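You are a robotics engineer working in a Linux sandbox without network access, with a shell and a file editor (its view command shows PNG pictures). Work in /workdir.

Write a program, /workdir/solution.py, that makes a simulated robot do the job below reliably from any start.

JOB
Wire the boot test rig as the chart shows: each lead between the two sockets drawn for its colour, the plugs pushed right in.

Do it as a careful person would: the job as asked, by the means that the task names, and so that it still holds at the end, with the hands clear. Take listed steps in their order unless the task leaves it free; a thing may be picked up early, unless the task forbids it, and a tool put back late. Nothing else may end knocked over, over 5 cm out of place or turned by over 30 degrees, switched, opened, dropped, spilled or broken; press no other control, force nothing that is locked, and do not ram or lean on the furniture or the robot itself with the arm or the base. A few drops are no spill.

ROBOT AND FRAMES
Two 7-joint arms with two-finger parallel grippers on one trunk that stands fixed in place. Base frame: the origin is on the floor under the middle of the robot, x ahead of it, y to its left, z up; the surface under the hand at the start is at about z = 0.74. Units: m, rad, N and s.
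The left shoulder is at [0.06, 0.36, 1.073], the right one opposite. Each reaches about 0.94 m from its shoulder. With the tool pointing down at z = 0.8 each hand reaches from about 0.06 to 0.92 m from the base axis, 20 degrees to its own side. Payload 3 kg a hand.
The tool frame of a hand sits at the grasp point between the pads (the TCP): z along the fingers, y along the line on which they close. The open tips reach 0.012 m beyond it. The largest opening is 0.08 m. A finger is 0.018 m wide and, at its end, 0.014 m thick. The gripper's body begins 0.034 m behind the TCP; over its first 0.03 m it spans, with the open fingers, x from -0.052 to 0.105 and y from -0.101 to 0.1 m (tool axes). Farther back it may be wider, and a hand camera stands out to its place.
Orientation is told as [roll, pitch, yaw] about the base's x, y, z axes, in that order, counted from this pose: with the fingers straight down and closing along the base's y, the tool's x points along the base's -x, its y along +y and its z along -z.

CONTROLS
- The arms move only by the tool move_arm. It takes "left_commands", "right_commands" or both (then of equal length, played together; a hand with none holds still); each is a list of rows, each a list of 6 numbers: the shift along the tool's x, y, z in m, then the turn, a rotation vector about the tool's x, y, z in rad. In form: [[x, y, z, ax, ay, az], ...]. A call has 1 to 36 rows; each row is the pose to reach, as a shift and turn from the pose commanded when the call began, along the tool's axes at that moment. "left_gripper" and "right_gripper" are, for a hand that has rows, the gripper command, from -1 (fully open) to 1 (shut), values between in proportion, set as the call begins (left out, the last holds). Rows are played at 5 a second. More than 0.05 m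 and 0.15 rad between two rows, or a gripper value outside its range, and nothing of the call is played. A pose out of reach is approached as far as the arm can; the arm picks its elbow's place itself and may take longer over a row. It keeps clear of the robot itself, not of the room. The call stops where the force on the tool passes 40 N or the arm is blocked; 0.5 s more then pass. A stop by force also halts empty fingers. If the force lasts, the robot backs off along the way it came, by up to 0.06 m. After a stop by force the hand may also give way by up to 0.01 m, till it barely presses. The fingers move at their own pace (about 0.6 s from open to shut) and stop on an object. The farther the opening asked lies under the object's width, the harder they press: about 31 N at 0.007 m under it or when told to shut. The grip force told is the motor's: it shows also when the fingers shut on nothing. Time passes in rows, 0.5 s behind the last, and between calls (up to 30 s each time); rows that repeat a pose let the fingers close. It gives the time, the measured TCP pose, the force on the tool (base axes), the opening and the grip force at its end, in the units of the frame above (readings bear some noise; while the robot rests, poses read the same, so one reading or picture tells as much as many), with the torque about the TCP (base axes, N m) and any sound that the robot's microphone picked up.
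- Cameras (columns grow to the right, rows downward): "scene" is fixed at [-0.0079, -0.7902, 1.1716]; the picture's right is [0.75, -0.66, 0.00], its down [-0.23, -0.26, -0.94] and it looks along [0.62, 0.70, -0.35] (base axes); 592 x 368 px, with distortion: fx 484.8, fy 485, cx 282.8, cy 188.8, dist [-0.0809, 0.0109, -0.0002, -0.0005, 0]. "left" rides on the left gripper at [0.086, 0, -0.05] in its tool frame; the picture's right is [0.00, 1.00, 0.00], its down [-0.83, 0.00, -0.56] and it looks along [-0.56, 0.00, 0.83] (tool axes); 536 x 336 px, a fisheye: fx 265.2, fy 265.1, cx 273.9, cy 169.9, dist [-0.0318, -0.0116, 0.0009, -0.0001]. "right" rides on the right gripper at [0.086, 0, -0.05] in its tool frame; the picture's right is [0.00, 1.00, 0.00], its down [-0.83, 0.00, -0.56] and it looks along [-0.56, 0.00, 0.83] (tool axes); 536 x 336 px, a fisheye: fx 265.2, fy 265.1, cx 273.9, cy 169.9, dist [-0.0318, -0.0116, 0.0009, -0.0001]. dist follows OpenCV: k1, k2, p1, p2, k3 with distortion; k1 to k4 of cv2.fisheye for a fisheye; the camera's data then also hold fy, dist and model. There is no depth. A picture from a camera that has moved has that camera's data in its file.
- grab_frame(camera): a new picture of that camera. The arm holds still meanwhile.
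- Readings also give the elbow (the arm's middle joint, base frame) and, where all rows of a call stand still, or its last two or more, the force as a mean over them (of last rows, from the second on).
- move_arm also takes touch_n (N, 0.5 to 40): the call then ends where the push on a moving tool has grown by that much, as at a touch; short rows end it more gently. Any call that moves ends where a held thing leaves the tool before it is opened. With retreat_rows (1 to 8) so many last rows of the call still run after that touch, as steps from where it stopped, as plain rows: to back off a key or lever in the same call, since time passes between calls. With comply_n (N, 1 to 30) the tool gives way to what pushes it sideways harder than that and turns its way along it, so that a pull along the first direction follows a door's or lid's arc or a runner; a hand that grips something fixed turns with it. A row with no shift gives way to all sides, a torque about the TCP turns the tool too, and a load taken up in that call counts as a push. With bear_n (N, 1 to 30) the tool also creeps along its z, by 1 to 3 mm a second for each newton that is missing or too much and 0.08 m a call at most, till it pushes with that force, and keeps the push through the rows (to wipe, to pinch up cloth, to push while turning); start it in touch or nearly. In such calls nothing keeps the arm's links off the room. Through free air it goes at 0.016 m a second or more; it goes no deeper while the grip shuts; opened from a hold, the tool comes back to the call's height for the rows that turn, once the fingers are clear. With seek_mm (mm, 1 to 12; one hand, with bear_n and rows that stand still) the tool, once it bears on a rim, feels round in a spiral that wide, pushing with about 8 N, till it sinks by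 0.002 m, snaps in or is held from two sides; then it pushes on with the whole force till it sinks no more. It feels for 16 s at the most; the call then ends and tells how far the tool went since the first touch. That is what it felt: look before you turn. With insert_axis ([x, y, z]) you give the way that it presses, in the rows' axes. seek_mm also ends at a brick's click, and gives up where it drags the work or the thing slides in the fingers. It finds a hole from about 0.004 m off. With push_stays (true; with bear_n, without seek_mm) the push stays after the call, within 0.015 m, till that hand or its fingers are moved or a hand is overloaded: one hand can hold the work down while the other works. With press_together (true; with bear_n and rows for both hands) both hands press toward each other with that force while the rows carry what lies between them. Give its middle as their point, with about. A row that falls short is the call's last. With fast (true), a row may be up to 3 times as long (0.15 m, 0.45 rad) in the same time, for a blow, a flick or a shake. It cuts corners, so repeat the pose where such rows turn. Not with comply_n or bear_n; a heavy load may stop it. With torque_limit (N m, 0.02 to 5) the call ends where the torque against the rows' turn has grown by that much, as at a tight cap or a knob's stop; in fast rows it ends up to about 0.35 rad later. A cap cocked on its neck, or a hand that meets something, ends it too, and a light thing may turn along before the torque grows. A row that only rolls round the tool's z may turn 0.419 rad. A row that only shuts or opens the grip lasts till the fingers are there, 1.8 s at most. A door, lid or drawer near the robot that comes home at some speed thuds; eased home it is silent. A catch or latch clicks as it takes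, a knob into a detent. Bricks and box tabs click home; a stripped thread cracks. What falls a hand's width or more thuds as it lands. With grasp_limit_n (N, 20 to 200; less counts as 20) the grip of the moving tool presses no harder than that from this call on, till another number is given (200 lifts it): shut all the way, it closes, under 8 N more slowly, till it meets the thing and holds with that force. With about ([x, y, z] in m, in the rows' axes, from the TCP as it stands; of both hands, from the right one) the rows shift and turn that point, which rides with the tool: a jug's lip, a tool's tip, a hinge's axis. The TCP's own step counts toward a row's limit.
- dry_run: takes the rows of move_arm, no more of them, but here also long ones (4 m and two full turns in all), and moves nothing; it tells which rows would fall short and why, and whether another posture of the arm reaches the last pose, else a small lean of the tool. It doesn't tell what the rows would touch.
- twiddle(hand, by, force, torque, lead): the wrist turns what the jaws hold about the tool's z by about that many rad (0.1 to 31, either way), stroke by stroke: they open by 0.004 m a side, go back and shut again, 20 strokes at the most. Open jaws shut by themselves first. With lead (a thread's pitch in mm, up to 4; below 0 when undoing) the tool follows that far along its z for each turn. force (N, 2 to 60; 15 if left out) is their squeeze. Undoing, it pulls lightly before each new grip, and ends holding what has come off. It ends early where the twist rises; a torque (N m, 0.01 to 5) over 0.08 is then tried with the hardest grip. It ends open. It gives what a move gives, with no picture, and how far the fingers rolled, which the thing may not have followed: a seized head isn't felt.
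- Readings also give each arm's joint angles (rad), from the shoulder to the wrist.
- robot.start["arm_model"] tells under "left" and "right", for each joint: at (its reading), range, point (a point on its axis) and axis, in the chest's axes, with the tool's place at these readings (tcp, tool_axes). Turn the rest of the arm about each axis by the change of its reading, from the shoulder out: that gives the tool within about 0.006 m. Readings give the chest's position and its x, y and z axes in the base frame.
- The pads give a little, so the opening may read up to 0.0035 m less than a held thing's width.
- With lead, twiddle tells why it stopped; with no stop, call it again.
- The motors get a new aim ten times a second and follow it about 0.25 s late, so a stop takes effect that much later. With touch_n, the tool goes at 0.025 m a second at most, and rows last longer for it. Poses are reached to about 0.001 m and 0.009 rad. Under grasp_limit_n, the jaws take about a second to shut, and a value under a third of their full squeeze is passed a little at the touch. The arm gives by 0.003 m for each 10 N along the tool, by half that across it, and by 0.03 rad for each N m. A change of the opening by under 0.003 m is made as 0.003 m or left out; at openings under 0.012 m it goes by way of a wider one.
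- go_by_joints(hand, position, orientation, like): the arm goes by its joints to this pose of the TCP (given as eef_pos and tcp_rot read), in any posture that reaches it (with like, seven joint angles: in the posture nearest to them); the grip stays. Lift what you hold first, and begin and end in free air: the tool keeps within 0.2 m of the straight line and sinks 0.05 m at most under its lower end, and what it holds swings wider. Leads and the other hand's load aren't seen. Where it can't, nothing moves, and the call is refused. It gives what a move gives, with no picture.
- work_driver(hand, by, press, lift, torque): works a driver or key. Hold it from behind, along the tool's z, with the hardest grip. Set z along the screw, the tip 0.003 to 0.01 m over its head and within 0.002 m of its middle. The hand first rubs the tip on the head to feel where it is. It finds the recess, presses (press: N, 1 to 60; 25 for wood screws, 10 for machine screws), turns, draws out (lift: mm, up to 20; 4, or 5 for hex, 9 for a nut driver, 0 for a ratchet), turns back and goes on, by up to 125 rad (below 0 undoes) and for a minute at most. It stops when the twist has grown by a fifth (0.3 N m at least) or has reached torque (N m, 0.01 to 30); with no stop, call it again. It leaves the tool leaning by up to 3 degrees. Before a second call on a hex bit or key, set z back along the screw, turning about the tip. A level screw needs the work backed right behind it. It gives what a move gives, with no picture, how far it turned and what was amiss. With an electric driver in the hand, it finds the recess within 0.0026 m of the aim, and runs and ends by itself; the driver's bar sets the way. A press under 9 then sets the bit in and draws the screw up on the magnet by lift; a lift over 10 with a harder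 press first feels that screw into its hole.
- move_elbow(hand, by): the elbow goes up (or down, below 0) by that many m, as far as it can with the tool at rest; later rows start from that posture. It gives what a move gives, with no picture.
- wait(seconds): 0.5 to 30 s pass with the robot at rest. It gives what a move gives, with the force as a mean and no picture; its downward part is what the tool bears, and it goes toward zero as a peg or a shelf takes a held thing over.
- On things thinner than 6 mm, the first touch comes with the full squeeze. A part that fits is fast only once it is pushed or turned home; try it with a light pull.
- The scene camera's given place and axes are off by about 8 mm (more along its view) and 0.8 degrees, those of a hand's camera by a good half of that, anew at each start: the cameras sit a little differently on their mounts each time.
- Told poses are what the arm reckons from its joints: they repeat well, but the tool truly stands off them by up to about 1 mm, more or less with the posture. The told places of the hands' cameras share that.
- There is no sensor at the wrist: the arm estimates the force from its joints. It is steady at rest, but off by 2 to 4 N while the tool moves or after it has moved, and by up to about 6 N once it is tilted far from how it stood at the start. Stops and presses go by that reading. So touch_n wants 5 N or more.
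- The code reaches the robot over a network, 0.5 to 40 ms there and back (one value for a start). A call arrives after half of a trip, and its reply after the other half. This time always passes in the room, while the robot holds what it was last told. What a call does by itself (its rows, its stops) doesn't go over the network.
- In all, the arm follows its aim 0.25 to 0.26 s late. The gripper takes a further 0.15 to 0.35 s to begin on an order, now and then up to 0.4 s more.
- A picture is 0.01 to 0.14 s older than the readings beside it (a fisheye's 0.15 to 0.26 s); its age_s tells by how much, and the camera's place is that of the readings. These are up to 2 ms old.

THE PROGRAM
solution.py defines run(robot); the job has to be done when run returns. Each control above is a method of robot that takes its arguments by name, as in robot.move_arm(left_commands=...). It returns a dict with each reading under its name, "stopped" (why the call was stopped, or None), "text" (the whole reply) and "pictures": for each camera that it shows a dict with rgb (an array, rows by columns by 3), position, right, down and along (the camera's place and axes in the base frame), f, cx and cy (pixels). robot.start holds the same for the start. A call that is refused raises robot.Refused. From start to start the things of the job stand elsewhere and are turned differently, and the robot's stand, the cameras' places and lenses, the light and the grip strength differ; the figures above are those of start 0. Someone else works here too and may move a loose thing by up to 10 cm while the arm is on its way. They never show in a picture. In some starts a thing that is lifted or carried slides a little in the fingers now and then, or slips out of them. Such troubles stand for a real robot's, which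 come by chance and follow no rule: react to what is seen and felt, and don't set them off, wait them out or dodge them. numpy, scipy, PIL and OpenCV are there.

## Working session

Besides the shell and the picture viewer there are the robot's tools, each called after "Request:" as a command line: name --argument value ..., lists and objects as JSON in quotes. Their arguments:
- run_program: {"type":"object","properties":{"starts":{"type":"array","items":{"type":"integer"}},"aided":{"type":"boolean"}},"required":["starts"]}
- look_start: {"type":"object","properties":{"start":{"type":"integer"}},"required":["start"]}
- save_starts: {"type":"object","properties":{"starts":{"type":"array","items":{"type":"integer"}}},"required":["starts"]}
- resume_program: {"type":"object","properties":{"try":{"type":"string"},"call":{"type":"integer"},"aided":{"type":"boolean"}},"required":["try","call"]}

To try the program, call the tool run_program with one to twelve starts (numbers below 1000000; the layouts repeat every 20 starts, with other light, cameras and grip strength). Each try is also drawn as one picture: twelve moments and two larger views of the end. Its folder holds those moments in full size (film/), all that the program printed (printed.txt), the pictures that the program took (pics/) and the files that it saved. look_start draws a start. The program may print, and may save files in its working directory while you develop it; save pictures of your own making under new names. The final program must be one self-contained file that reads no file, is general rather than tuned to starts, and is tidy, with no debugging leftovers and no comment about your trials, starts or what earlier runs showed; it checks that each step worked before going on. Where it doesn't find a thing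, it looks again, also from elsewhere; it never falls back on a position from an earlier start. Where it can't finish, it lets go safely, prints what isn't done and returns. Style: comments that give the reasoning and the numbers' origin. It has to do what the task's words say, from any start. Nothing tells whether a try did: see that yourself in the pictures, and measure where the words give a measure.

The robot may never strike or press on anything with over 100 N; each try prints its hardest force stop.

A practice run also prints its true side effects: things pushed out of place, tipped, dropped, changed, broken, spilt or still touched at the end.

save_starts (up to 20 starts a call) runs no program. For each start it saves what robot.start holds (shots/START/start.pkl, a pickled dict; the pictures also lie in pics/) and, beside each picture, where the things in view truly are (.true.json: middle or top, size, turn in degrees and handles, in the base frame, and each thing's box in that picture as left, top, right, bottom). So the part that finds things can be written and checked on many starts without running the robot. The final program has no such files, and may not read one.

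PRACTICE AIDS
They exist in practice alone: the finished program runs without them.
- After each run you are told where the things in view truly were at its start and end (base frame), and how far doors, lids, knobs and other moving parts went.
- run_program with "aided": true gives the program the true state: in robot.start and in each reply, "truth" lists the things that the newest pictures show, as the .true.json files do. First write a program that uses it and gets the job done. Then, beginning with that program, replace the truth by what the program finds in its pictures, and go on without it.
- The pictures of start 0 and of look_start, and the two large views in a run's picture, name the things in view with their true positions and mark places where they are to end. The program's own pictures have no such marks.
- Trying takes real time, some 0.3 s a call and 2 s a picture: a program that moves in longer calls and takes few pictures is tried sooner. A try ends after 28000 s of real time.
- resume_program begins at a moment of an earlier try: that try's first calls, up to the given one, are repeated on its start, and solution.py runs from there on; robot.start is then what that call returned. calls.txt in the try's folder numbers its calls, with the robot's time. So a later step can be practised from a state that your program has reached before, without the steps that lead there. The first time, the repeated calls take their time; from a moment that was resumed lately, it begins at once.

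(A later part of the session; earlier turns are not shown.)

```bash
cd /workdir && cat src/f_job.py | head -330
```

```text
# ----------------------------------------------------------------------------
# The job.
# ----------------------------------------------------------------------------

FLUSH = 0.002  # a plug that stands out less is home: twice the error of the measurement
DETENT = 0.0055  # a plug resists over its last 3.5 mm; the grip may be 2 mm off
PUSH_LIMIT = 35.0  # N: plugs take up to 25, friction adds to that, and the arm stops at 40
GLIDE_LIMIT = 12.0  # N before the detent, where only a wedged pin resists
GRIP_HOLDS = 18.0  # N; the pads slide along a plug from about 22
SIDE_GIVE = 0.00015  # m by which the arm gives to 1 N across the tool
SWEEP = 0.0012  # more than the 1 mm within which the arm sticks
SLIDE = 0.04  # an instrument slides back by about this much at most, to the rail behind it
SURE = 0.8  # plugs in plain view score 0.9 to 1.2, doubled cables up to 0.75
NEARER_HAND = {"black": "left", "red": "right", "yellow": "left", "white": "right"}
SUNK = 0.0018  # a light tap takes a pin 2.5 mm or more into its socket; on the rim, taps agree to 0.5 mm
# Taps, in mm to the left and up. A socket takes a pin that is 1.2 mm off, and the height is the less sure.
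TAPS = ((4.5, 0), (0, 0), (0, 2), (0, -2), (-1.8, 1), (1.8, 1), (-1.8, -1), (1.8, -1), (0, 4), (0, -4),
        (-1.8, 3), (1.8, 3), (-1.8, -3), (1.8, -3), (-3.6, 0), (3.6, -2), (-3.6, -2), (0, -6), (0, 6))
DROOP = 0.0007  # by so much the arm sinks when it begins to push

# A loose plug with the two maps that show it, and the sockets that it may go to.
Sighting = namedtuple("Sighting", "overview bench plug sockets")


class Job:
    def __init__(self, robot):
        self.rig = Rig()
        self.hands = {side: Hand(robot, side, self.rig) for side in ("left", "right")}
        self.hand = self.hands["right"]
        self.pushed = set()  # the sockets whose plug has snapped in or stood a full push
        self.home = set()  # the sockets whose plug was seen to sit flush
        self.tried = []  # (means, place) of each try at the present plug

    def use(self, hand):
        """One hand works at a time; the other waits aside."""
        if hand is not self.hand:
            self.hand.park()
            self.hand = hand

    # --- Looking -------------------------------------------------------------

    def find_instruments(self, names):
        """Searches from over the bench's middle, then from other sides; returns the pictures."""
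        views, missing = [], list(names)
        for x, y in ((0.38, -0.03), (0.45, 0.10), (0.30, -0.18), (0.50, -0.10), (0.30, 0.15)):
            views.append(self.hand.look_from(np.array([x, y, 1.05]), 0.0, np.radians(12)))
            missing = [name for name in missing if not self.rig.search(views[-1], name)]
            if not missing:
                return views
        raise Setback(f"not found: {', '.join(missing)}")

    def calibrate(self, hand):
        """Pictures from above and from three sides tell the camera's turn from its shift."""
        self.use(hand)
        for _ in range(3):
            views = self.find_instruments(CASES)
            middle, yaw = self.rig.point("ammeter", -0.08 * hand.sign, SOCKET_HEIGHT), self.rig.front()[1]
            views.append(hand.look_from(middle - 0.15 * heading(yaw) + 0.26 * UP, yaw, np.radians(-20)))
            for turn in (0.8, 0.0, -0.8):
                way = yaw + turn * hand.sign
                views.append(hand.look_from(middle - 0.15 * heading(way) + 0.16 * UP, way, np.radians(8)))
            if self.rig.calibrate(views, hand.mount) < 0.5:
                self.rig.learn_faces(views)
                return
            hand.mount[:] = 0
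        raise Setback(f"the {hand.side} camera can't be calibrated")

    def overview(self):
        """Maps the bench from its front edge to the panels, and follows the instruments."""
        middle, yaw = self.rig.front()
        view = self.hand.look_from(middle + turned(yaw) @ [-0.23, 0.0, 0.35], yaw, np.radians(-10))
        for name in CASES:
            self.rig.follow(view, name)
        return BenchMap(view, self.rig, middle - 0.16 * heading(yaw), 0.24, 0.42)

    def close_view(self, point):
        """Maps the bench from straight over a point, where a thing's height does not shift it."""
        yaw = self.rig.front()[1]
        view = self.hand.look_from(point + turned(yaw) @ [-0.02, 0.0, 0.23], yaw, np.radians(-22))
        return BenchMap(view, self.rig, point, 0.18, 0.22)

    def order(self):
        """The order of the leads, so that a wired one covers as little of the loose ones as may be.

        Yet a lead that lies on another goes before it, or it would be dragged off the bench.
        """
        overview = self.overview()

        def lies_on(light, dark):
            contacts = overview.contacts(light, dark)
            return len(contacts) and self.close_view(np.median(contacts, axis=0)).lies_on(light, dark)

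        right = ["white", "red"] if lies_on("white", "red") else ["red", "white"]
        if lies_on("yellow", "black"):
            after_red = right.index("red") + 1
            return [*right[:after_red], "yellow", "black", *right[after_red:]]
        return ["black", *right, "yellow"]

    def sight_plugs(self, colour, count):
        """Looks closely at up to so many loose plugs in turn, first at the one farther from the panels."""
        overview = self.overview()
        plugs = overview.plugs(colour)
        middle, yaw = self.rig.front()
        for out, left in ((0.07, 0.0), (0.07, 0.17), (0.07, -0.17), (0.22, 0.3), (0.22, -0.3), (0.25, 0.0)):
            if plugs and plugs[0].score > SURE:
                break
            plugs = distinct(plugs + self.close_view(middle + turned(yaw) @ [-out, left, 0.0]).plugs(colour))
        for rough in sorted(plugs[:count], key=lambda plug: (plug.score < SURE, plug.middle @ heading(yaw))):
            bench = self.close_view(rough.middle)
            near = [plug for plug in bench.plugs(colour) if np.linalg.norm(plug.middle - rough.middle) < 0.025]
            if near:
                yield Sighting(overview, bench, near[0], self.sockets_for(near[0], [p for p in plugs[:count] if p is not rough]))

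    def sockets_for(self, plug, others):
        """The lead's empty sockets, the better one for this plug first."""
        sockets = self.unwired(plug.colour)
        # The lead keeps its U: seen along the pins, the left plug goes to the left socket.
        if others and (others[0].middle - plug.middle) @ turned(plug.yaw)[:, 1] > 0:
            return sockets[::-1]
        return sockets

    def gap(self, socket, colour):
        """How far the plug stands out of this socket, or None. A cable may cross one line of sight, so there are three."""
        gaps = []
        for back, left in ((0.12, 0.05), (0.12, -0.05), (0.08, 0.03)):  # aside: a plug that lies under the socket doesn't count
            mouth, yaw = self.rig.mouth(socket)
            view = self.hand.look_from(mouth + turned(yaw) @ [-back, left * self.hand.sign, 0.17], yaw, np.radians(-5))
            self.follow(view, socket)
            gaps += {plug_gap(view, self.rig, socket, colour)} - {None}
            if gaps and (min(gaps) < FLUSH or socket not in self.pushed):
                break
        return min(gaps, default=None)

    def follow(self, view, socket):
        if not self.rig.follow(view, socket[0]):
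            raise Setback(f"the {socket[0]} is not in sight")

    # --- Taking a plug -------------------------------------------------------

    def reachable(self, plans):
        """The first plan whose first two poses a hand reaches, or None. That hand is then the one in use."""
        for hand in sorted(self.hands.values(), key=lambda hand: hand is not self.hand) if plans else ():
            self.use(hand)
            for plan in plans:
                if hand.reaches(*plan[:2]):
                    return plan
        return None

    def choose(self, means, plans, apart):
        """The same among the plans that begin so far from earlier tries, which would fail in the same way."""
        fresh = (plan for plan in plans
                 if all(means != tried or np.linalg.norm(plan[0][:2] - place) > apart for tried, place in self.tried))
        plan = self.reachable(list(islice(fresh, 6)))
        if plan:
            self.tried.append((means, plan[0][:2]))
        return plan

    def lower(self, pose, opening):
        """Brings the fingers down to a pose; slowly from the height at which the hand could meet something."""
        hand = self.hand
        pose = hand.wound(pose)
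        hand.go(*hand.way_over(pose), rest=1, **hand.fingers(opening))
        hand.go(pose, step=CREEP, touch_n=TOUCH)

    def touch_down(self, pose, opening, height=-0.006):
        """Sinks to this height, or till it feels the bench: the arm's height is up to 2.5 mm off. Returns the height."""
        hand = self.hand
        self.lower(raised(pose, 0.014), opening)
        hand.move(hand.wound(raised(pose, height)), step=0.0012, touch_n=LIGHT_TOUCH)
        hand.ease(-UP)
        height = hand.pose()[2] - pose[2]
        if height > 0.0065:
            raise Setback("a finger came down on something thicker than a cable")
        return height

    def let_go(self, opening):
        """Opens the fingers and draws them up; wider if they are caught."""
        hand = self.hand
        for extra in (0.0, 0.015):
            hand.set_opening(min(opening + extra, FULL_OPENING))
            if not hand.move(raised(hand.pose(), 0.05), step=CREEP, touch_n=SNAG):
                break
        hand.move(hand.over(hand.pose()))

    def lay_down(self, pose):
        """Lets go 4 mm over the bench, a cable's thickness. Slowly at the end: the plug may get under the fingers.

        The jaws open wide, since a cable that springs up between them would hang on the ledge over a pad.
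        """
        hand = self.hand
        pose = hand.wound(pose)
        if hand.move(*hand.way_over(pose), step=CREEP, touch_n=SNAG):
            pose = self.way_down(pose[2])
        if not hand.move(raised(pose, 0.018), step=CREEP, touch_n=SNAG):
            hand.move(raised(pose, 0.004), step=0.0015, touch_n=LIGHT_TOUCH)
        hand.ease(-UP)
        self.let_go(FULL_OPENING)

    def way_down(self, height):
        """Where a lead that holds the hand back can be laid: under it, or as far before that as the hand needs."""
        pose, away = self.hand.pose(), np.r_[-heading(self.rig.front()[1]), 0, 0]
        pose[2] = height
        while self.rig.hand_clearance(pose, FULL_OPENING) < HAND_GAP:
            pose += 0.005 * away
        self.hand.move(raised(pose, max(self.hand.pose()[2] - height, 0.018)), step=CREEP, touch_n=SNAG)
        return pose

    def rake(self, sighting):
        """Draws a plug away from the panels if the hand has no room over it; says whether it did."""
        _, bench, plug, _ = sighting
        plan = grip_clearance(self.rig, plug) < HAND_GAP and self.choose("rake", rakes(bench, plug), 0.012)
        if not plan:
            return False
        hand, (start, end) = self.hand, plan
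        self.touch_down(start, 0.0)
        stroke = raised(hand.pose(), 0.001)
        hand.move(stroke, stroke + end - start, step=CREEP, touch_n=TOUCH)
        # Away from the plug before rising, so as not to roll it.
        hand.move(advanced(raised(hand.pose(), 0.004), 0.004), step=0.01)
        hand.move(hand.over(hand.pose()), step=0.02)
        return True

    def shift(self, means, plans):
        """Pinches a lead and lays it down elsewhere, by the first of these plans that works; says whether any did."""
        plan = self.choose(means, plans, 0.03)
        if not plan:
            return False
        hand, (pinch, release, width) = self.hand, plan
        # A body is taken over the top of any cable beside it.
        self.touch_down(pinch, opening_for(width), CABLE_WIDTH + 0.0005 if width > CABLE_WIDTH else -0.006)
        if not 0.001 < hand.set_opening(0.0) < width + 0.0015:
            raise Setback("the fingers missed the lead, or caught another one too")
        self.lay_down(release)
        return True

    def tow(self, sighting, pinches):
        """Lifts a plug out by its body or cable and lays it before its socket; says whether it did."""
        overview, bench, plug, sockets = sighting
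        return self.shift("tow", tows(overview, plug, sockets[0], pinches(bench, plug)))

    # --- Plugging in ---------------------------------------------------------

    def socket_pose(self, socket, colour, back=0.0):
        """The pose at which a gripped plug's body is so far before its socket."""
        mouth, yaw = self.rig.mouth(socket)
        return advanced(on_bench(mouth - UP * SHAPES[colour].height / 2, yaw, LEAN), -GRIP_BACK - back)

    def check_hold(self, colour):
        """The pads give 1 to 3.5 mm; a cable caught beside the plug, or a flat plug's roll, adds more."""
        if not -0.0035 < self.hand.reading("gripper_width") - SHAPES[colour].width < 0.0:
            raise Setback(f"the {colour} plug is not held properly")

    def press(self, socket, reach):
        """Pushes the plug on till it snaps in; returns how far the TCP, home at reach from the panel, is short.

        The arm sags sideways under a push, and that wedges a pin: so each step gives
        way to the side load. A plug that stalls all the same sits aslant in the
        fingers; moving them up and down levers it straight.
        """
        hand, stalls, sweep = self.hand, 0, SWEEP

        def short():
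            mouth, yaw = self.rig.mouth(socket)
            return (mouth - hand.pose()[:3]) @ heading(yaw) - reach

        for _ in range(60):
            if short() < -0.001 and not hand.snapped:
                self.rig.follow(hand.view(), socket[0], sliding=True)
            before, yaw = short(), self.rig.mouth(socket)[1]
            push, left, up = hand.push(turned(yaw))
            # Still beyond home under a hard push: the fingers are sliding along the plug, toward the panel.
            if hand.snapped or before < (-0.001 if push > GRIP_HOLDS else -0.005):
                break
            ahead = min(0.003, ((PUSH_LIMIT if before < DETENT else GLIDE_LIMIT) - push) * GIVE)
            # An instrument turns as it slides; the hand turns with it about the socket.
            turn = wrapped(yaw - hand.pose()[3])
            turn = np.clip(turn, -0.04, 0.04) if abs(turn) > 0.02 else 0.0
            if stalls and up * np.sign(sweep) > 4.0:
                sweep = -sweep
            shift = turned(yaw) @ [ahead, -SIDE_GIVE * left - turn * reach, sweep if stalls else -SIDE_GIVE * up]
            if hand.shove(np.outer([0.5, 1.0], shift), turn):
                break
            stalls = stalls + 1 if (stalls or ahead < 0.001) and short() > before - 0.0005 else 0
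            if stalls == 12:
                break
        hand.ease(heading(hand.pose()[3]))
        if hand.snapped or stalls == 12 and short() < FLUSH:
            self.pushed.add(socket)
        return short()

    def feel_in(self, home, shape):
        """Taps round the aim till the pin goes in deeper than on the rim, which the first tap finds.

        Returns how much sooner than expected the pin met the rim, or None if it found no way in.
        """
        hand = self.hand
        waiting, depths = list(TAPS), {}
        while waiting:
            tap = waiting.pop(0)
            aim = home + np.r_[turned(home[3]) @ [0.0, *tap] / 1000, 0, 0]
            clear = advanced(aim, min(depths.values()) - 0.003 if depths else -shape.pin - 0.007)
            if depths:
                hand.go(advanced(hand.pose(), (clear - hand.pose())[:3] @ heading(home[3])), clear, step=0.004, rest=1)
            else:
                hand.go(clear, step=CREEP, rest=1, touch_n=TOUCH)
            hand.move(advanced(aim, 0.003), step=0.001, touch_n=LIGHT_TOUCH)
            depths[tap] = (hand.pose() - home)[:3] @ heading(home[3])
            deepest = max(depths, key=depths.get)
            if hand.snapped or depths[tap] > min(depths.values()) + SUNK:
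                return -shape.pin - np.median([depth for depth in depths.values() if depth < depths[tap]] or [-shape.pin])
            if depths[deepest] > min(depths.values()) + SUNK:
                del depths[deepest]
                waiting.insert(0, deepest)
        return None

    def level_pin(self, socket, home):
        """A socket found well over the aim shows a plug that lay nose down, tipped over its body's front edge."""
        pose, mouth = self.hand.pose(), self.rig.mouth(socket)[0]
        tilt = min((pose[2] - home[2] - 0.0005) / BANANA.pin, 0.2)  # at 0.25 the pin would lie on the bench
        if tilt > 0.05:
            swung = mouth + Rotation.from_rotvec(-tilt * turned(pose[3])[:, 1]).apply(pose[:3] - mouth)
            self.hand.move(np.r_[swung, pose[3], pose[4] + tilt], step=0.001, touch_n=TOUCH)

    def insert(self, socket, colour, low):
        """Carries a plug that sits so low in the fingers to its socket, and pushes it in."""
        hand, shape = self.hand, SHAPES[colour]
        hand.go(*hand.way_over(self.socket_pose(socket, colour, 0.08)), step=CREEP, touch_n=SNAG, rest=2)
        self.check_hold(colour)
        self.follow(hand.view(), socket)
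```

```bash
cd /workdir && cat src/f_job.py | tail -n +331
```

```text
        # A second look from near by, where the arm's error is that of the push.
        hand.go(hand.wound(raised(self.socket_pose(socket, colour, 0.045), 0.03)), step=0.015, rest=2)
        self.follow(hand.view(), socket)
        home = hand.wound(raised(self.socket_pose(socket, colour), low + DROOP))
        hand.go(advanced(home, -shape.pin - 0.015), step=CREEP, touch_n=TOUCH)
        self.check_hold(colour)
        hand.snapped = False
        sooner = self.feel_in(home, shape)
        if sooner is not None:
            self.level_pin(socket, home)
        if sooner is None or self.press(socket, GRIP_BACK + sooner) > DETENT and not hand.snapped:
            hand.move(advanced(hand.pose(), -0.04), step=CREEP)
            raise Setback(f"the {colour} plug did not go into its socket")
        self.rig.filled.add(socket)
        self.let_go(opening_for(shape.width) + 0.003)

    def push_home(self, socket, colour, gap):
        """Shuts the fingers round the sleeve, where they bear on the body's shoulder and can't slide."""
        mouth, yaw = self.rig.mouth(socket)
        shape = SHAPES[colour]
        edge = tool_axes(yaw, LEAN) @ [-FINGER_WIDTH / 2, 0.0, FINGER_TIP]  # the tips' front edge
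        sag = 0.4 * min(gap, 0.008)  # the tail of a plug that is part way in hangs down
        pose = np.r_[mouth - edge - heading(yaw) * (gap + shape.length + 0.002) - sag * UP, yaw, LEAN]
        if not self.reachable([(pose, advanced(pose, gap + 0.01))]):
            raise Setback(f"no hand reaches the {colour} plug")
        self.lower(pose, 0.024)
        self.hand.set_opening(0.0)
        self.hand.snapped = False
        self.press(socket, edge @ heading(yaw) + shape.length)
        self.let_go(0.024)

    def check_socket(self, socket, colour):
        """A plug is home if it looks flush, and has snapped in or stood a full push on its shoulder."""
        self.home.discard(socket)
        for pushes_left in (2, 1, 0):
            gap = self.gap(socket, colour)
            if gap is None:
                self.rig.filled.discard(socket)
                self.pushed.discard(socket)
                raise Setback(f"the {colour} plug is not in its socket")
            self.rig.filled.add(socket)
            if gap < FLUSH and socket in self.pushed:
                self.home.add(socket)
                return
            if pushes_left:
                self.push_home(socket, colour, max(gap, 0.0035))
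        raise Setback(f"the {colour} plug stands out by {1000 * gap:.0f} mm")

    def plug_in(self, sighting, room=ROOM):
        """Takes a plug from where it lies to a socket; says whether it could be gripped there."""
        overview, bench, plug, sockets = sighting
        colour = plug.colour
        plan = self.choose("grip", ((grip, self.socket_pose(socket, colour, -SLIDE), free, socket)
                                    for grip, free in grips(bench, plug, room) for socket in sockets), 0.012)
        if not plan:
            return False
        hand, (grip, _, free, socket) = self.hand, plan
        height = self.touch_down(grip, opening_for(SHAPES[colour].width))
        hand.set_opening(0.0)
        self.check_hold(colour)
        try:
            if free is not grip:
                hand.go(hand.pose() + free - grip, step=CREEP, touch_n=TOUCH)
            # Up to 3 mm, the height is the arm's error; beyond that, a finger stood on a cable.
            self.insert(socket, colour, height if height > 0.003 else 0.0)
        except Setback:
            self.lay_down(grip_pose(resting_place(overview, colour, socket)))
            raise
        self.tried.clear()
        self.check_socket(socket, colour)
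        return True

    def advance(self, colour):
        """One step toward wiring this lead; says whether there was any to take."""
        sockets = self.unwired(colour)
        for socket in self.rig.filled.intersection(sockets):
            self.check_socket(socket, colour)
            return True
        sightings = []
        for sighting in self.sight_plugs(colour, len(sockets)):
            if self.plug_in(sighting):
                return True
            sightings.append(sighting)
        by_body, by_neck, by_cable, by_any = (partial(self.tow, pinches=pinches) for pinches in (
            body_pinches, partial(cable_pinches, farthest=0.07), cable_pinches, partial(cable_pinches, room=0.0)))
        # A pinched cable may keep a kink, and any tow swings the lead's other plug about if that is loose.
        gentle = (self.rake, by_body, by_neck) if len(sockets) == 2 else (by_body, by_neck, self.rake)
        # The last two put up with a finger that comes down on another cable.
        rough = (by_cable, partial(self.plug_in, room=0.0), by_any)
        return (any(step(sighting) for means in (gentle, rough) for sighting in sightings for step in means)
                or self.shift("haul", hauls(self.overview(), colour)))

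    def recover(self):
        """Lets go of anything and rises, so that the next step starts afresh."""
        if self.hand.pose()[2] < self.rig.table_z + TRAVEL_HEIGHT - 0.005:
            self.let_go(0.025)

    def attempt(self, step, *arguments):
        """What the step returns; True after a setback, since another try may help."""
        try:
            return step(*arguments)
        except (Setback, self.hand.robot.Refused) as setback:
            print(f"Trying again: {setback}")
            self.recover()
            return True

    def unwired(self, colour):
        return [socket for socket in CHART[colour] if socket not in self.home]

    def wire_lead(self, colour):
        """Up to ten steps. If there seems to be none to take, it looks once more."""
        self.tried.clear()
        for step in range(10):
            if not self.unwired(colour):
                return
            if step == 0:
                self.use(self.hands[NEARER_HAND[colour]])
            if not any(self.attempt(self.advance, colour) for _ in range(2)):
                return

    def wire(self):
        for hand in self.hands.values():
            self.calibrate(hand)
        order = self.order()
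        # A lead that resists is left for the next round: by then the others lie differently.
        for _ in range(3):
            for colour in order:
                self.wire_lead(colour)
            # Work on one lead may have loosened another.
            for colour, sockets in CHART.items():
                for socket in self.rig.filled.intersection(sockets):
                    self.attempt(self.check_socket, socket, colour)
            if not any(map(self.unwired, CHART)):
                return


def run(robot):
    job = Job(robot)
    try:
        job.wire()
    except (Setback, robot.Refused) as setback:
        print(f"Giving up: {setback}")
        job.recover()
    job.hand.park()
    missing = [f"{colour} into {name} {label}" for colour in CHART for name, label in job.unwired(colour)]
    print("Not done: " + ", ".join(missing) if missing else "All eight plugs are home.")
```

```bash
cd /workdir && cat src/e_plan.py
```

```text
# ----------------------------------------------------------------------------
# Where the fingers can go.
# ----------------------------------------------------------------------------

HAND_GAP = 0.006  # hand to instrument: three times the error of their poses
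ROOM = 0.001  # finger to another lead: one cell of the map
CABLE_WIDTH = 0.004


def opening_for(width):
    return width + 2 * SIDE_GAP


def on_bench(place, yaw, lean):
    """The pose with the finger tips on a place on the bench."""
    return np.r_[place + UP * tip_drop(lean), yaw, lean]


def grip_pose(plug):
    return advanced(on_bench(plug.middle, plug.yaw, LEAN), SHAPES[plug.colour].length / 2 - GRIP_BACK)


def grip_clearance(rig, plug):
    return rig.hand_clearance(grip_pose(plug), opening_for(SHAPES[plug.colour].width))


def pinch_ground(width, front=0.009):
    """Points (ahead, left) that two open fingers stand on or sweep. Their outer 2 mm just nudge a cable aside."""
    half = opening_for(width) / 2 + FINGER_THICKNESS - 0.002
    return lattice((-0.01, front), (-half, half), step=0.002)


def nose_ground(shape):
    """The same round the part of a plug that stands out before the fingers."""
    half = shape.width / 2 + 0.005
    return lattice((0.0, shape.length / 2 + shape.pin), (-half, half), step=0.002)


def room_at(bench, plug, ground):
    """How near anything else comes to this ground round a plug."""
    return bench.read(bench.free_room(plug, 10), placed(ground, (*plug.middle[:2], plug.yaw))).min()


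def lies_apart(bench, plug):
    """Whether the fingers keep off the other plugs, all but a corner."""
    ground = placed(pinch_ground(SHAPES[plug.colour].width), (*plug.middle[:2], plug.yaw))
    return bench.read(bench.other_plugs(plug), ground).mean() < 0.02


def grips(bench, plug, room):
    """(grip, pose to lift from), if the plug can be gripped. It is first drawn out from under what lies at its nose."""
    shape, grip = SHAPES[plug.colour], grip_pose(plug)
    free = grip if room_at(bench, plug, nose_ground(shape)) >= ROOM else raised(advanced(grip, -0.03), 0.003)
    # The front halves of the leaning tips are higher than a cable.
    if (room_at(bench, plug, pinch_ground(shape.width, front=0.002)) >= room and lies_apart(bench, plug)
            and all(bench.rig.hand_clearance(pose, opening_for(shape.width)) > HAND_GAP for pose in (grip, free))):
        yield grip, free


def pinch_poses(rig, place, yaw, width):
    """The poses in which the hand has room to pinch something that lies this way."""
    for turn, lean in ((0.0, 0.0), (np.pi, 0.0), (0.0, LEAN), (np.pi, LEAN)):
        pose = advanced(on_bench(place, yaw + turn, lean), -FINGER_TIP * np.sin(lean))
        if rig.hand_clearance(pose, opening_for(width)) > HAND_GAP:
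            yield pose


def body_pinches(bench, plug):
    """(pose, width, distance from the plug) of pinches on a plug's body; cables beside it don't matter."""
    width = SHAPES[plug.colour].width
    if lies_apart(bench, plug) and not bench.is_crossed(plug):
        yield from ((pose, width, 0.0) for pose in pinch_poses(bench.rig, plug.middle, plug.yaw, width))


def cable_pinches(bench, plug, farthest=0.25, room=ROOM):
    """The same on its cable, the nearest first, from where the fingers are clear of the sleeve."""
    for k in range(7, min(len(plug.cable) - 2, 1 + int(farthest / TRACE_STEP))):
        place, yaw = plug.cable[k], np.arctan2(*(plug.cable[k - 2] - plug.cable[k + 2])[1::-1])
        ground = placed(pinch_ground(CABLE_WIDTH), (*place[:2], yaw))
        if bench.read(bench.free_room(plug, k + 10), ground).min() >= room and bench.read(bench.open_top, ground).mean() > 0.9:
            yield from ((pose, CABLE_WIDTH, k * TRACE_STEP) for pose in pinch_poses(bench.rig, place, yaw, CABLE_WIDTH))


def tows(overview, plug, socket, pinches):
    """(pinch, release, width) of ways to lay a plug down before its socket."""
    for pose, width, behind in islice(pinches, 40):
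        behind = min(behind, 0.12)  # the pinch stays over the bench; a longer piece of cable bends anyway
        rest = resting_place(overview, plug.colour, socket, behind)
        reverse = np.pi if np.cos(pose[3] - plug.yaw) < 0 else 0.0
        goal = np.r_[rest.middle[:2] - behind * heading(rest.yaw)[:2], pose[2], rest.yaw + reverse, pose[4]]
        if overview.rig.hand_clearance(goal, FULL_OPENING) > HAND_GAP:
            yield pose, goal, width


def hauls(bench, colour):
    """The same of ways to draw a cable in from where it leaves the bench's top, toward the opposite side."""
    middle, yaw = bench.rig.front()
    for end in bench.cable_ends(colour):
        ahead, left, _ = (end.middle - middle) @ turned(yaw)
        place = middle + turned(yaw) @ [-0.13 if ahead < -0.15 else -0.21, np.clip(left, -0.2, 0.2), 0.0]
        for pose, width, _ in cable_pinches(bench, end):
            goal = np.r_[place[:2], pose[2:]]
            if bench.rig.hand_clearance(goal, FULL_OPENING) > HAND_GAP:
                yield pose, goal, width


def rakes(bench, plug):
    """(start, end) of strokes with shut fingers that draw a plug away from the panels."""
    rig = bench.rig
    yaw = rig.nearest_heading(plug.middle)
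    room = bench.free_room(plug, 0)
    sole = lattice((-0.009, 0.009), (-FINGER_THICKNESS, FINGER_THICKNESS), step=0.002)
    body = plug.middle + lattice((-1, 1), step=0.2) * heading(plug.yaw) * SHAPES[plug.colour].length / 2
    # Behind the body's middle, the stroke also turns the pin toward the panels.
    for k in (3, 4, 5, 2, 6, 8, 10, 12, 0):
        for beyond in (0.020, 0.025, 0.030) if k < len(plug.cable) else ():
            place = plug.cable[k] + beyond * heading(yaw)
            ground = placed(sole, (*place[:2], yaw))
            to_body = np.linalg.norm(ground[0][:, None] - body[:, :2], axis=2).min() - SHAPES[plug.colour].width / 2
            if min(bench.read(room, ground).min(), to_body) < 0.003:
                continue
            for lean in (0.0, LEAN):
                start = advanced(on_bench(place, yaw, lean), -FINGER_TIP * np.sin(lean))
                # Half the hand's width and 2 cm: from there a plug can be gripped at any heading.
                short = 0.121 - rig.clearance(plug.cable[k][None])
                end = advanced(start, -np.clip(short, 0.015, 0.07) - (beyond - 0.013))
                if all(rig.hand_clearance(pose, 0.0) > HAND_GAP for pose in np.linspace(start, end, 4)):
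                    yield start, end


def resting_place(bench, colour, socket, behind=0.0):
    """The freest place before a socket to lay a plug down, with so much bench behind it."""
    mouth, yaw = bench.rig.mouth(socket)
    # Not far from the lead's other socket: a stretched cable rolls the plug over or pulls it back.
    midway = np.mean([bench.rig.mouth(either)[0] for either in CHART[colour]], axis=0)
    mouth = midway + np.clip(mouth - midway, -0.06, 0.06)
    spots = np.array([(out, left, turn) for turn in np.linspace(-0.6, 0.6, 5)
                      for out, left in lattice((0.10, 0.22 - behind), (-0.15, 0.15), step=0.01)])
    poses = np.c_[placed(spots[:, :2] * [-1, 1], (*mouth[:2], yaw))[0], yaw + spots[:, 2]]
    ground = np.vstack([pinch_ground(SHAPES[colour].width), nose_ground(SHAPES[colour])])
    room = bench.read(bench.free_room() * bench.bench, placed(ground[::3], poses)).min(1)
    # Room beyond 2 cm is of no use; 10 cm of way count as much as 8 mm of it.
    worth = np.minimum(room, 0.02) - 0.08 * np.hypot(spots[:, 0] - 0.13, spots[:, 1]) - 0.004 * abs(spots[:, 2])
    for x, y, way in poses[np.argsort(-worth)]:
        plug = Plug(colour, np.array([x, y, bench.rig.table_z]), way, 0.0, None)
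        if grip_clearance(bench.rig, plug) > 3 * HAND_GAP:
            return plug
    raise Setback("there is no place to lay the plug down")
```

```bash
cd /workdir && cat src/b_rig.py
```

```text
# ----------------------------------------------------------------------------
# Pictures, and where the instruments stand.
# ----------------------------------------------------------------------------

class View:
    """A picture of a hand camera. mount is that camera's shift and turn from its told pose."""

    def __init__(self, picture, mount, opening):
        self.lens = picture
        self.rgb = picture["rgb"].astype(np.float32)
        self.mount = mount
        self.told_place = np.array(picture["position"], float)
        self.told_axes = np.array([picture[k] for k in ("right", "down", "along")], float)
        self.opening = opening
        self.mask = self.mask_for = None

    def place(self):
        return self.told_place + self.mount[:3] @ self.told_axes

    def local(self, points, mount):
        told = (points - self.told_place) @ self.told_axes.T
        return (told - mount[:3]) @ Rotation.from_rotvec(mount[3:]).as_matrix()

    def pixels(self, points, mount=None):
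        """The cv2.fisheye model."""
        local = self.local(points, self.mount if mount is None else mount)
        radius = np.hypot(local[..., 0], local[..., 1]) + 1e-12
        angle = np.arctan2(radius, local[..., 2])
        bent = angle * np.polyval([*self.lens["dist"][3::-1], 1.0], angle ** 2)
        focal = np.array([self.lens["f"], self.lens["fy"]])
        return local[..., :2] * (bent / radius)[..., None] * focal + [self.lens["cx"], self.lens["cy"]]

    def colours(self, grid):
        """The picture resampled at a two-dimensional grid of points."""
        return cv2.remap(self.rgb, self.pixels(grid).astype(np.float32), None, cv2.INTER_LINEAR)

    def print_at(self, grid, cell):
        """Dark on light detail up to 4 mm thick, rid of shadows; 0 where the grid is out of sight."""
        shade = cv2.GaussianBlur(np.log(self.colours(grid).min(2) + 8.0), (0, 0), 0.7)
        return np.tanh(4 * (shade - cv2.GaussianBlur(shade, (0, 0), 0.004 / cell))) * self.sees(grid)

    def sees(self, points):
        """Which of a two-dimensional grid of points are in the picture, and not behind the gripper."""
        clear = cv2.remap(self.clear_part(), self.pixels(points).astype(np.float32), None, cv2.INTER_NEAREST)
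        local = self.local(points, self.mount)
        return (clear > 0) & (local[..., 1] < 0.75 * local[..., 2])  # the gripper's body begins at 0.9

    def clear_part(self):
        """The picture's lit circle, whose radius is half its width, less the fingers."""
        if self.mask_for != tuple(self.mount):
            self.mask_for = tuple(self.mount)
            mask = np.zeros(self.rgb.shape[:2], np.uint8)
            cv2.circle(mask, (int(self.lens["cx"]), int(self.lens["cy"])), int(0.49 * mask.shape[1]), 1, -1)
            for finger in finger_points(self.opening):
                pixels = self.pixels(self.told_place + (finger - CAMERA) @ CAMERA_AXES.T @ self.told_axes)
                cv2.fillConvexPoly(mask, cv2.convexHull(pixels.astype(np.int32)), 0)
            self.mask = cv2.erode(mask, disc(5), borderValue=0)
        return self.mask


def mark_outside(mark, right, up):
    """The distance outside a mark's outline (below zero inside), from its middle's offsets."""
    if mark.round:
        return np.hypot(right, up) - mark.width / 2
    return np.maximum(abs(right) - mark.width / 2, abs(up) - mark.height / 2)


def peak_offset(before, peak, after):
    """Where the parabola through three samples has its top."""
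    return (before - after) / (2 * (before - 2 * peak + after) - 1e-9)


def panel_points(pose, table_z, right, up, out=0.0):
    """Points on or before a panel; pose is its middle's x and y and the heading into it."""
    right, up, out = np.broadcast_arrays(right, up, out)
    return np.stack([-out, -right, up], -1) @ turned(pose[2]).T + [pose[0], pose[1], table_z]


# The print of a panel, in cells of two sizes.
Face = namedtuple("Face", "clearness coarse fine")
COARSE, FINE = 0.002, 0.001


def face_grid(name, pose, table_z, cell, spare=0.0):
    """Points that cover a panel, and so much beside it."""
    case = CASES[name]
    half = int(case.width / 2 / cell) + int(round(spare / cell))
    return panel_points(pose, table_z, *np.meshgrid(np.arange(-half, half + 1) * cell, np.arange(0.004, case.height, cell)))


class Rig:
    """The three instruments, the bench's height, and which sockets hold a plug."""

    def __init__(self):
        self.table_z = TABLE_Z
        self.poses = {}
        self.levels = {}  # the bench's height as last seen at each one: the arm's error changes with its posture
        self.faces = {}
        self.filled = set()

    def point(self, name, right, up, out=0.0):
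        return panel_points(self.poses[name], self.levels.get(name, self.table_z), right, up, out)

    def mouth(self, socket):
        """A socket's middle and the heading into it."""
        name, label = socket
        return self.point(name, CASES[name].marks[label].right, SOCKET_HEIGHT), self.poses[name][2]

    def front(self):
        """The middle of the row on the bench, and its mean heading."""
        x, y, yaw = np.mean(list(self.poses.values()), axis=0)
        return np.array([x, y, self.table_z]), yaw

    def nearest_heading(self, point):
        return min(self.poses.values(), key=lambda pose: np.linalg.norm(pose[:2] - point[:2]))[2]

    def search(self, view, name):
        """Slides a painted model of an instrument over the bench; says whether it fits anywhere."""
        case, cell, pad = CASES[name], 0.003, 50
        # Rows of samples across the panel, and one across the lid 4 cm behind it.
        levels = [(up, 0.0) for up in (0.026, SOCKET_HEIGHT, 0.046, 0.063, 0.073) if up < case.height - 0.004]
        levels.append((case.height, -0.04))
        rights = np.arange(-case.width / 2 + 0.005, case.width / 2 - 0.004, 0.005)
        model = np.tile(LIGHT, (len(levels), len(rights), 1))
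        for row, (up, _) in zip(model, levels):
            for mark in case.marks.values():
                inside = ramp(mark_outside(mark, rights - mark.right, up - mark.up), 0.003, -0.003)
                row += inside[:, None] * (np.array(mark.paint) - LIGHT)
        model[-1] = case.paint
        model -= model.mean()
        model = (model / np.linalg.norm(model)).astype(np.float32)

        camera = view.place()
        xs = camera[0] + np.arange(0.08 - pad * cell, 0.50 + pad * cell, cell)
        ys = camera[1] + np.arange(-0.45 - pad * cell, 0.45 + pad * cell, cell)
        plane = np.stack(np.meshgrid(xs, ys, [self.table_z], indexing="ij"), -1)[:, :, 0]
        layers = [view.colours(plane + up * UP) for up, _ in levels]
        sums = [np.dstack([layer.sum(2), (layer ** 2).sum(2)]) for layer in layers]
        rows, columns = len(xs) - 2 * pad, len(ys) - 2 * pad
        best, pose = 0.0, None
        for yaw in np.radians(np.arange(-36, 37, 4)):
            match = np.zeros((rows, columns), np.float32)
            moments = np.zeros((rows, columns, 2), np.float32)
            for layer, total, paints, (_, out) in zip(layers, sums, model, levels):
                shifts = np.rint(panel_points((0, 0, yaw), 0, rights, 0, out) / cell).astype(int) + pad
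                for (i, j, _), paint in zip(shifts, paints):
                    match += cv2.transform(layer[i:i + rows, j:j + columns], paint[None])
                    moments += total[i:i + rows, j:j + columns]
            spread = moments[..., 1] - moments[..., 0] ** 2 / model.size
            score = match / np.sqrt(spread + 25 * model.size)  # 5 grey levels of grain
            i, j = np.unravel_index(score.argmax(), score.shape)
            if score[i, j] > best:
                best, pose = score[i, j], np.array([xs[i + pad], ys[j + pad], yaw])
        if best > 0.7:
            self.poses[name] = pose
        return best > 0.7

    def sight_mark(self, view, name, mark, reach):
        """The pixel of a mark's middle, looked for within reach of its expected place, or None."""
        cell = 0.0005
        middle = self.point(name, mark.right, mark.up)
        ray = middle - view.place()
        distance = np.linalg.norm(ray)
        # Too small or too foreshortened marks are not measured.
        if distance > 0.5 or ray @ heading(self.poses[name][2]) < 0.35 * distance:
            return None
        spare = int(reach / cell)
        half = [int((size / 2 + 0.0025) / cell) + spare for size in (mark.width, mark.height)]
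        right, up = np.meshgrid(*[np.arange(-n, n + 1) * cell for n in half])
        grid = self.point(name, mark.right + right, mark.up + up)
        if not view.sees(grid[spare:-spare:4, spare:-spare:4]).all():
            return None
        # Every mark is dark in at least one colour channel, the panel in none.
        template = ramp(mark_outside(mark, right, up), -0.0006, 0.0006)[spare:-spare, spare:-spare]
        score = cv2.matchTemplate(view.colours(grid).min(2), template, cv2.TM_CCOEFF_NORMED)
        i, j = np.unravel_index(score.argmax(), score.shape)
        if score[i, j] < 0.75 or min(i, j) == 0 or max(i, j) == 2 * spare:
            return None
        right = (j - spare + peak_offset(*score[i, j - 1:j + 2])) * cell
        up = (i - spare + peak_offset(*score[i - 1:i + 2, j])) * cell
        return view.pixels(self.point(name, mark.right + right, mark.up + up))

    def sight_panel(self, view, name, reach):
        """Rows of (right, up, pixel column, pixel row) for the marks in sight."""
        sighted = [(mark, self.sight_mark(view, name, mark, reach)) for mark in CASES[name].marks.values()]
        return np.array([(m.right, m.up, *pixel) for m, pixel in sighted if pixel is not None]).reshape(-1, 4)

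    def calibrate(self, views, mount):
        """Fits one camera's mount, the instruments and the bench's height to pictures from many sides.

        The told mount is some 5 mm off, more than a socket forgives. Returns the median miss in px.
        """
        names = list(self.poses)
        for reach in (0.014, 0.006, 0.003):
            seen = [(view, k, self.sight_panel(view, name, reach)) for view in views for k, name in enumerate(names)]
            seen = [entry for entry in seen if len(entry[2])]
            if sum(len(marks) for _, _, marks in seen) < 12:
                return np.inf
            start = np.r_[mount, self.table_z, np.ravel([self.poses[name] for name in names])]
            expected = np.r_[np.zeros(6), TABLE_Z, start[7:]]
            spread = np.r_[[0.005] * 3, [0.01] * 3, 0.001, [0.02, 0.02, 0.1] * len(names)]

            def misses(x):
                pixels = [view.pixels(panel_points(x[7 + 3 * k:], x[6], marks[:, 0], marks[:, 1]), x[:6]) - marks[:, 2:]
                          for view, k, marks in seen]
                return np.r_[np.concatenate(pixels).ravel(), 0.5 * (x - expected) / spread]

            fit = least_squares(misses, start, loss="cauchy", f_scale=3.0 if reach > 0.01 else 0.7, x_scale=spread)
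            mount[:], self.table_z = fit.x[:6], fit.x[6]
            self.poses.update(zip(names, fit.x[7:].reshape(-1, 3)))
        return np.median(abs(fit.fun[:-len(start)]))

    def learn_faces(self, views):
        """Keeps the clearest picture of each panel: its print stays in view when plugs hide the sockets."""
        for name, pose in self.poses.items():
            grid = face_grid(name, pose, self.table_z, 0.01)
            for view in views:
                area = cv2.contourArea(cv2.convexHull(view.pixels(grid).reshape(-1, 2).astype(np.float32)))
                clearness = area * view.sees(grid).mean() ** 4
                if name not in self.faces or clearness > self.faces[name].clearness:
                    self.faces[name] = Face(clearness, *[view.print_at(face_grid(name, pose, self.table_z, cell), cell)
                                                         for cell in (COARSE, FINE)])

    def follow(self, view, name, sliding=False):
        """Updates the pose of an instrument, which slides under a push or may be moved; says whether it was seen.

        In plain view a match gives 0.6 to 0.95, and a wrong place up to 0.35. While
        it is being pushed, the hand hides most of the panel, but it can't have gone far.
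        """
        searches = [(0.012, (-4, 0, 4), 0.28)] if sliding else [(0.03, (-5, 0, 5), 0.45), (0.12, range(-25, 26, 5), 0.45)]
        for reach, turns, least in searches:
            starts = (self.poses[name], self._slide_face(view, name, reach, turns))
            likeness, pose, level = max((self._fit_face(view, name, start) for start in starts), key=lambda fit: fit[0])
            if likeness > least:
                self.poses[name], self.levels[name] = pose, level
                return True
        return False

    def _slide_face(self, view, name, reach, turns):
        """The pose within reach at which the panel's print fits best."""
        x, y, yaw = best_pose = self.poses[name]
        best = 0.0
        for way in yaw + np.radians(turns):
            for ahead in np.arange(-reach, reach + COARSE, 1.5 * COARSE):
                pose = np.r_[[x, y] + ahead * heading(way)[:2], way]
                strip = view.print_at(face_grid(name, pose, self.table_z, COARSE, reach), COARSE)
                score = cv2.matchTemplate(strip, self.faces[name].coarse, cv2.TM_CCORR)[0]
                if score.max() > best:
                    right = (score.argmax() - len(score) // 2) * COARSE
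                    best, best_pose = score.max(), np.r_[panel_points(pose, 0, right, 0)[:2], way]
        return best_pose

    def _fit_face(self, view, name, pose):
        """Refines a pose and the level under it; returns the correlation too."""
        face = self.faces[name].fine
        # The last step is along the line of sight, where only the print's size changes.
        sight = panel_points(pose, self.table_z, 0.0, SOCKET_HEIGHT) - view.place()
        steps = np.diag([0.001, 0.001, 0.02, 0.0])
        steps[3, [0, 1, 3]] = 0.004 * sight / np.linalg.norm(sight)
        start = np.r_[pose, self.table_z]

        def unlikeness(change):
            *place, level = start + change @ steps
            seen = view.print_at(face_grid(name, place, level, FINE), FINE)
            likeness = (seen * face).sum() / (np.linalg.norm(seen) * np.linalg.norm(face[seen != 0]) + 1e-9)
            return 0.003 * ((level - self.table_z) / 0.002) ** 2 - likeness * min(1.0, 3 * (seen != 0).mean())

        fit = minimize(unlikeness, np.zeros(4), method="Nelder-Mead",
                       options={"initial_simplex": np.vstack([np.zeros(4), np.eye(4)]), "xatol": 0.03, "fatol": 1e-3})
        found = start + fit.x @ steps
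        return -fit.fun, found[:3], found[3]

    def blocks(self):
        """Boxes (instrument, right from, to, out from, to, height) round cases, knobs and fitted plugs."""
        for name, case in CASES.items():
            yield name, -case.width / 2, case.width / 2, -CASE_DEPTH, 0.0, case.height
            if case.knob:
                yield name, case.knob[0] - 0.008, case.knob[0] + 0.008, 0.0, 0.013, case.knob[1] + 0.008
        for name, label in self.filled:
            right = CASES[name].marks[label].right
            yield name, right - 0.007, right + 0.007, 0.0, 0.038, SOCKET_HEIGHT + 0.005

    def clearance(self, points):
        """The least distance of these points from the blocks."""
        least = np.inf
        for name, right0, right1, out0, out1, height in self.blocks():
            ahead, left, up = ((points - self.point(name, 0.0, 0.0)) @ turned(self.poses[name][2])).T
            gaps = np.maximum([np.maximum(right0 + left, -left - right1),
                               np.maximum(out0 + ahead, -ahead - out1), up - height], 0.0)
            least = min(least, np.sqrt((gaps ** 2).sum(0).min()))
        return least

    def hand_clearance(self, pose, opening):
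        return self.clearance(pose[:3] + np.vstack([HAND_POINTS, *finger_points(opening)]) @ tool_axes(*pose[3:]).T)


def box_skin(x0, x1, half_y, z0, z1):
    points = lattice((x0, x1), (-half_y, half_y), (z0, z1), step=0.01)
    return points[np.isclose(points, [x0, -half_y, z1]).any(1) | np.isclose(points, [x1, half_y, z1]).any(1)]


HAND_POINTS = np.vstack([box_skin(*box) for box in HAND_BOXES])
```

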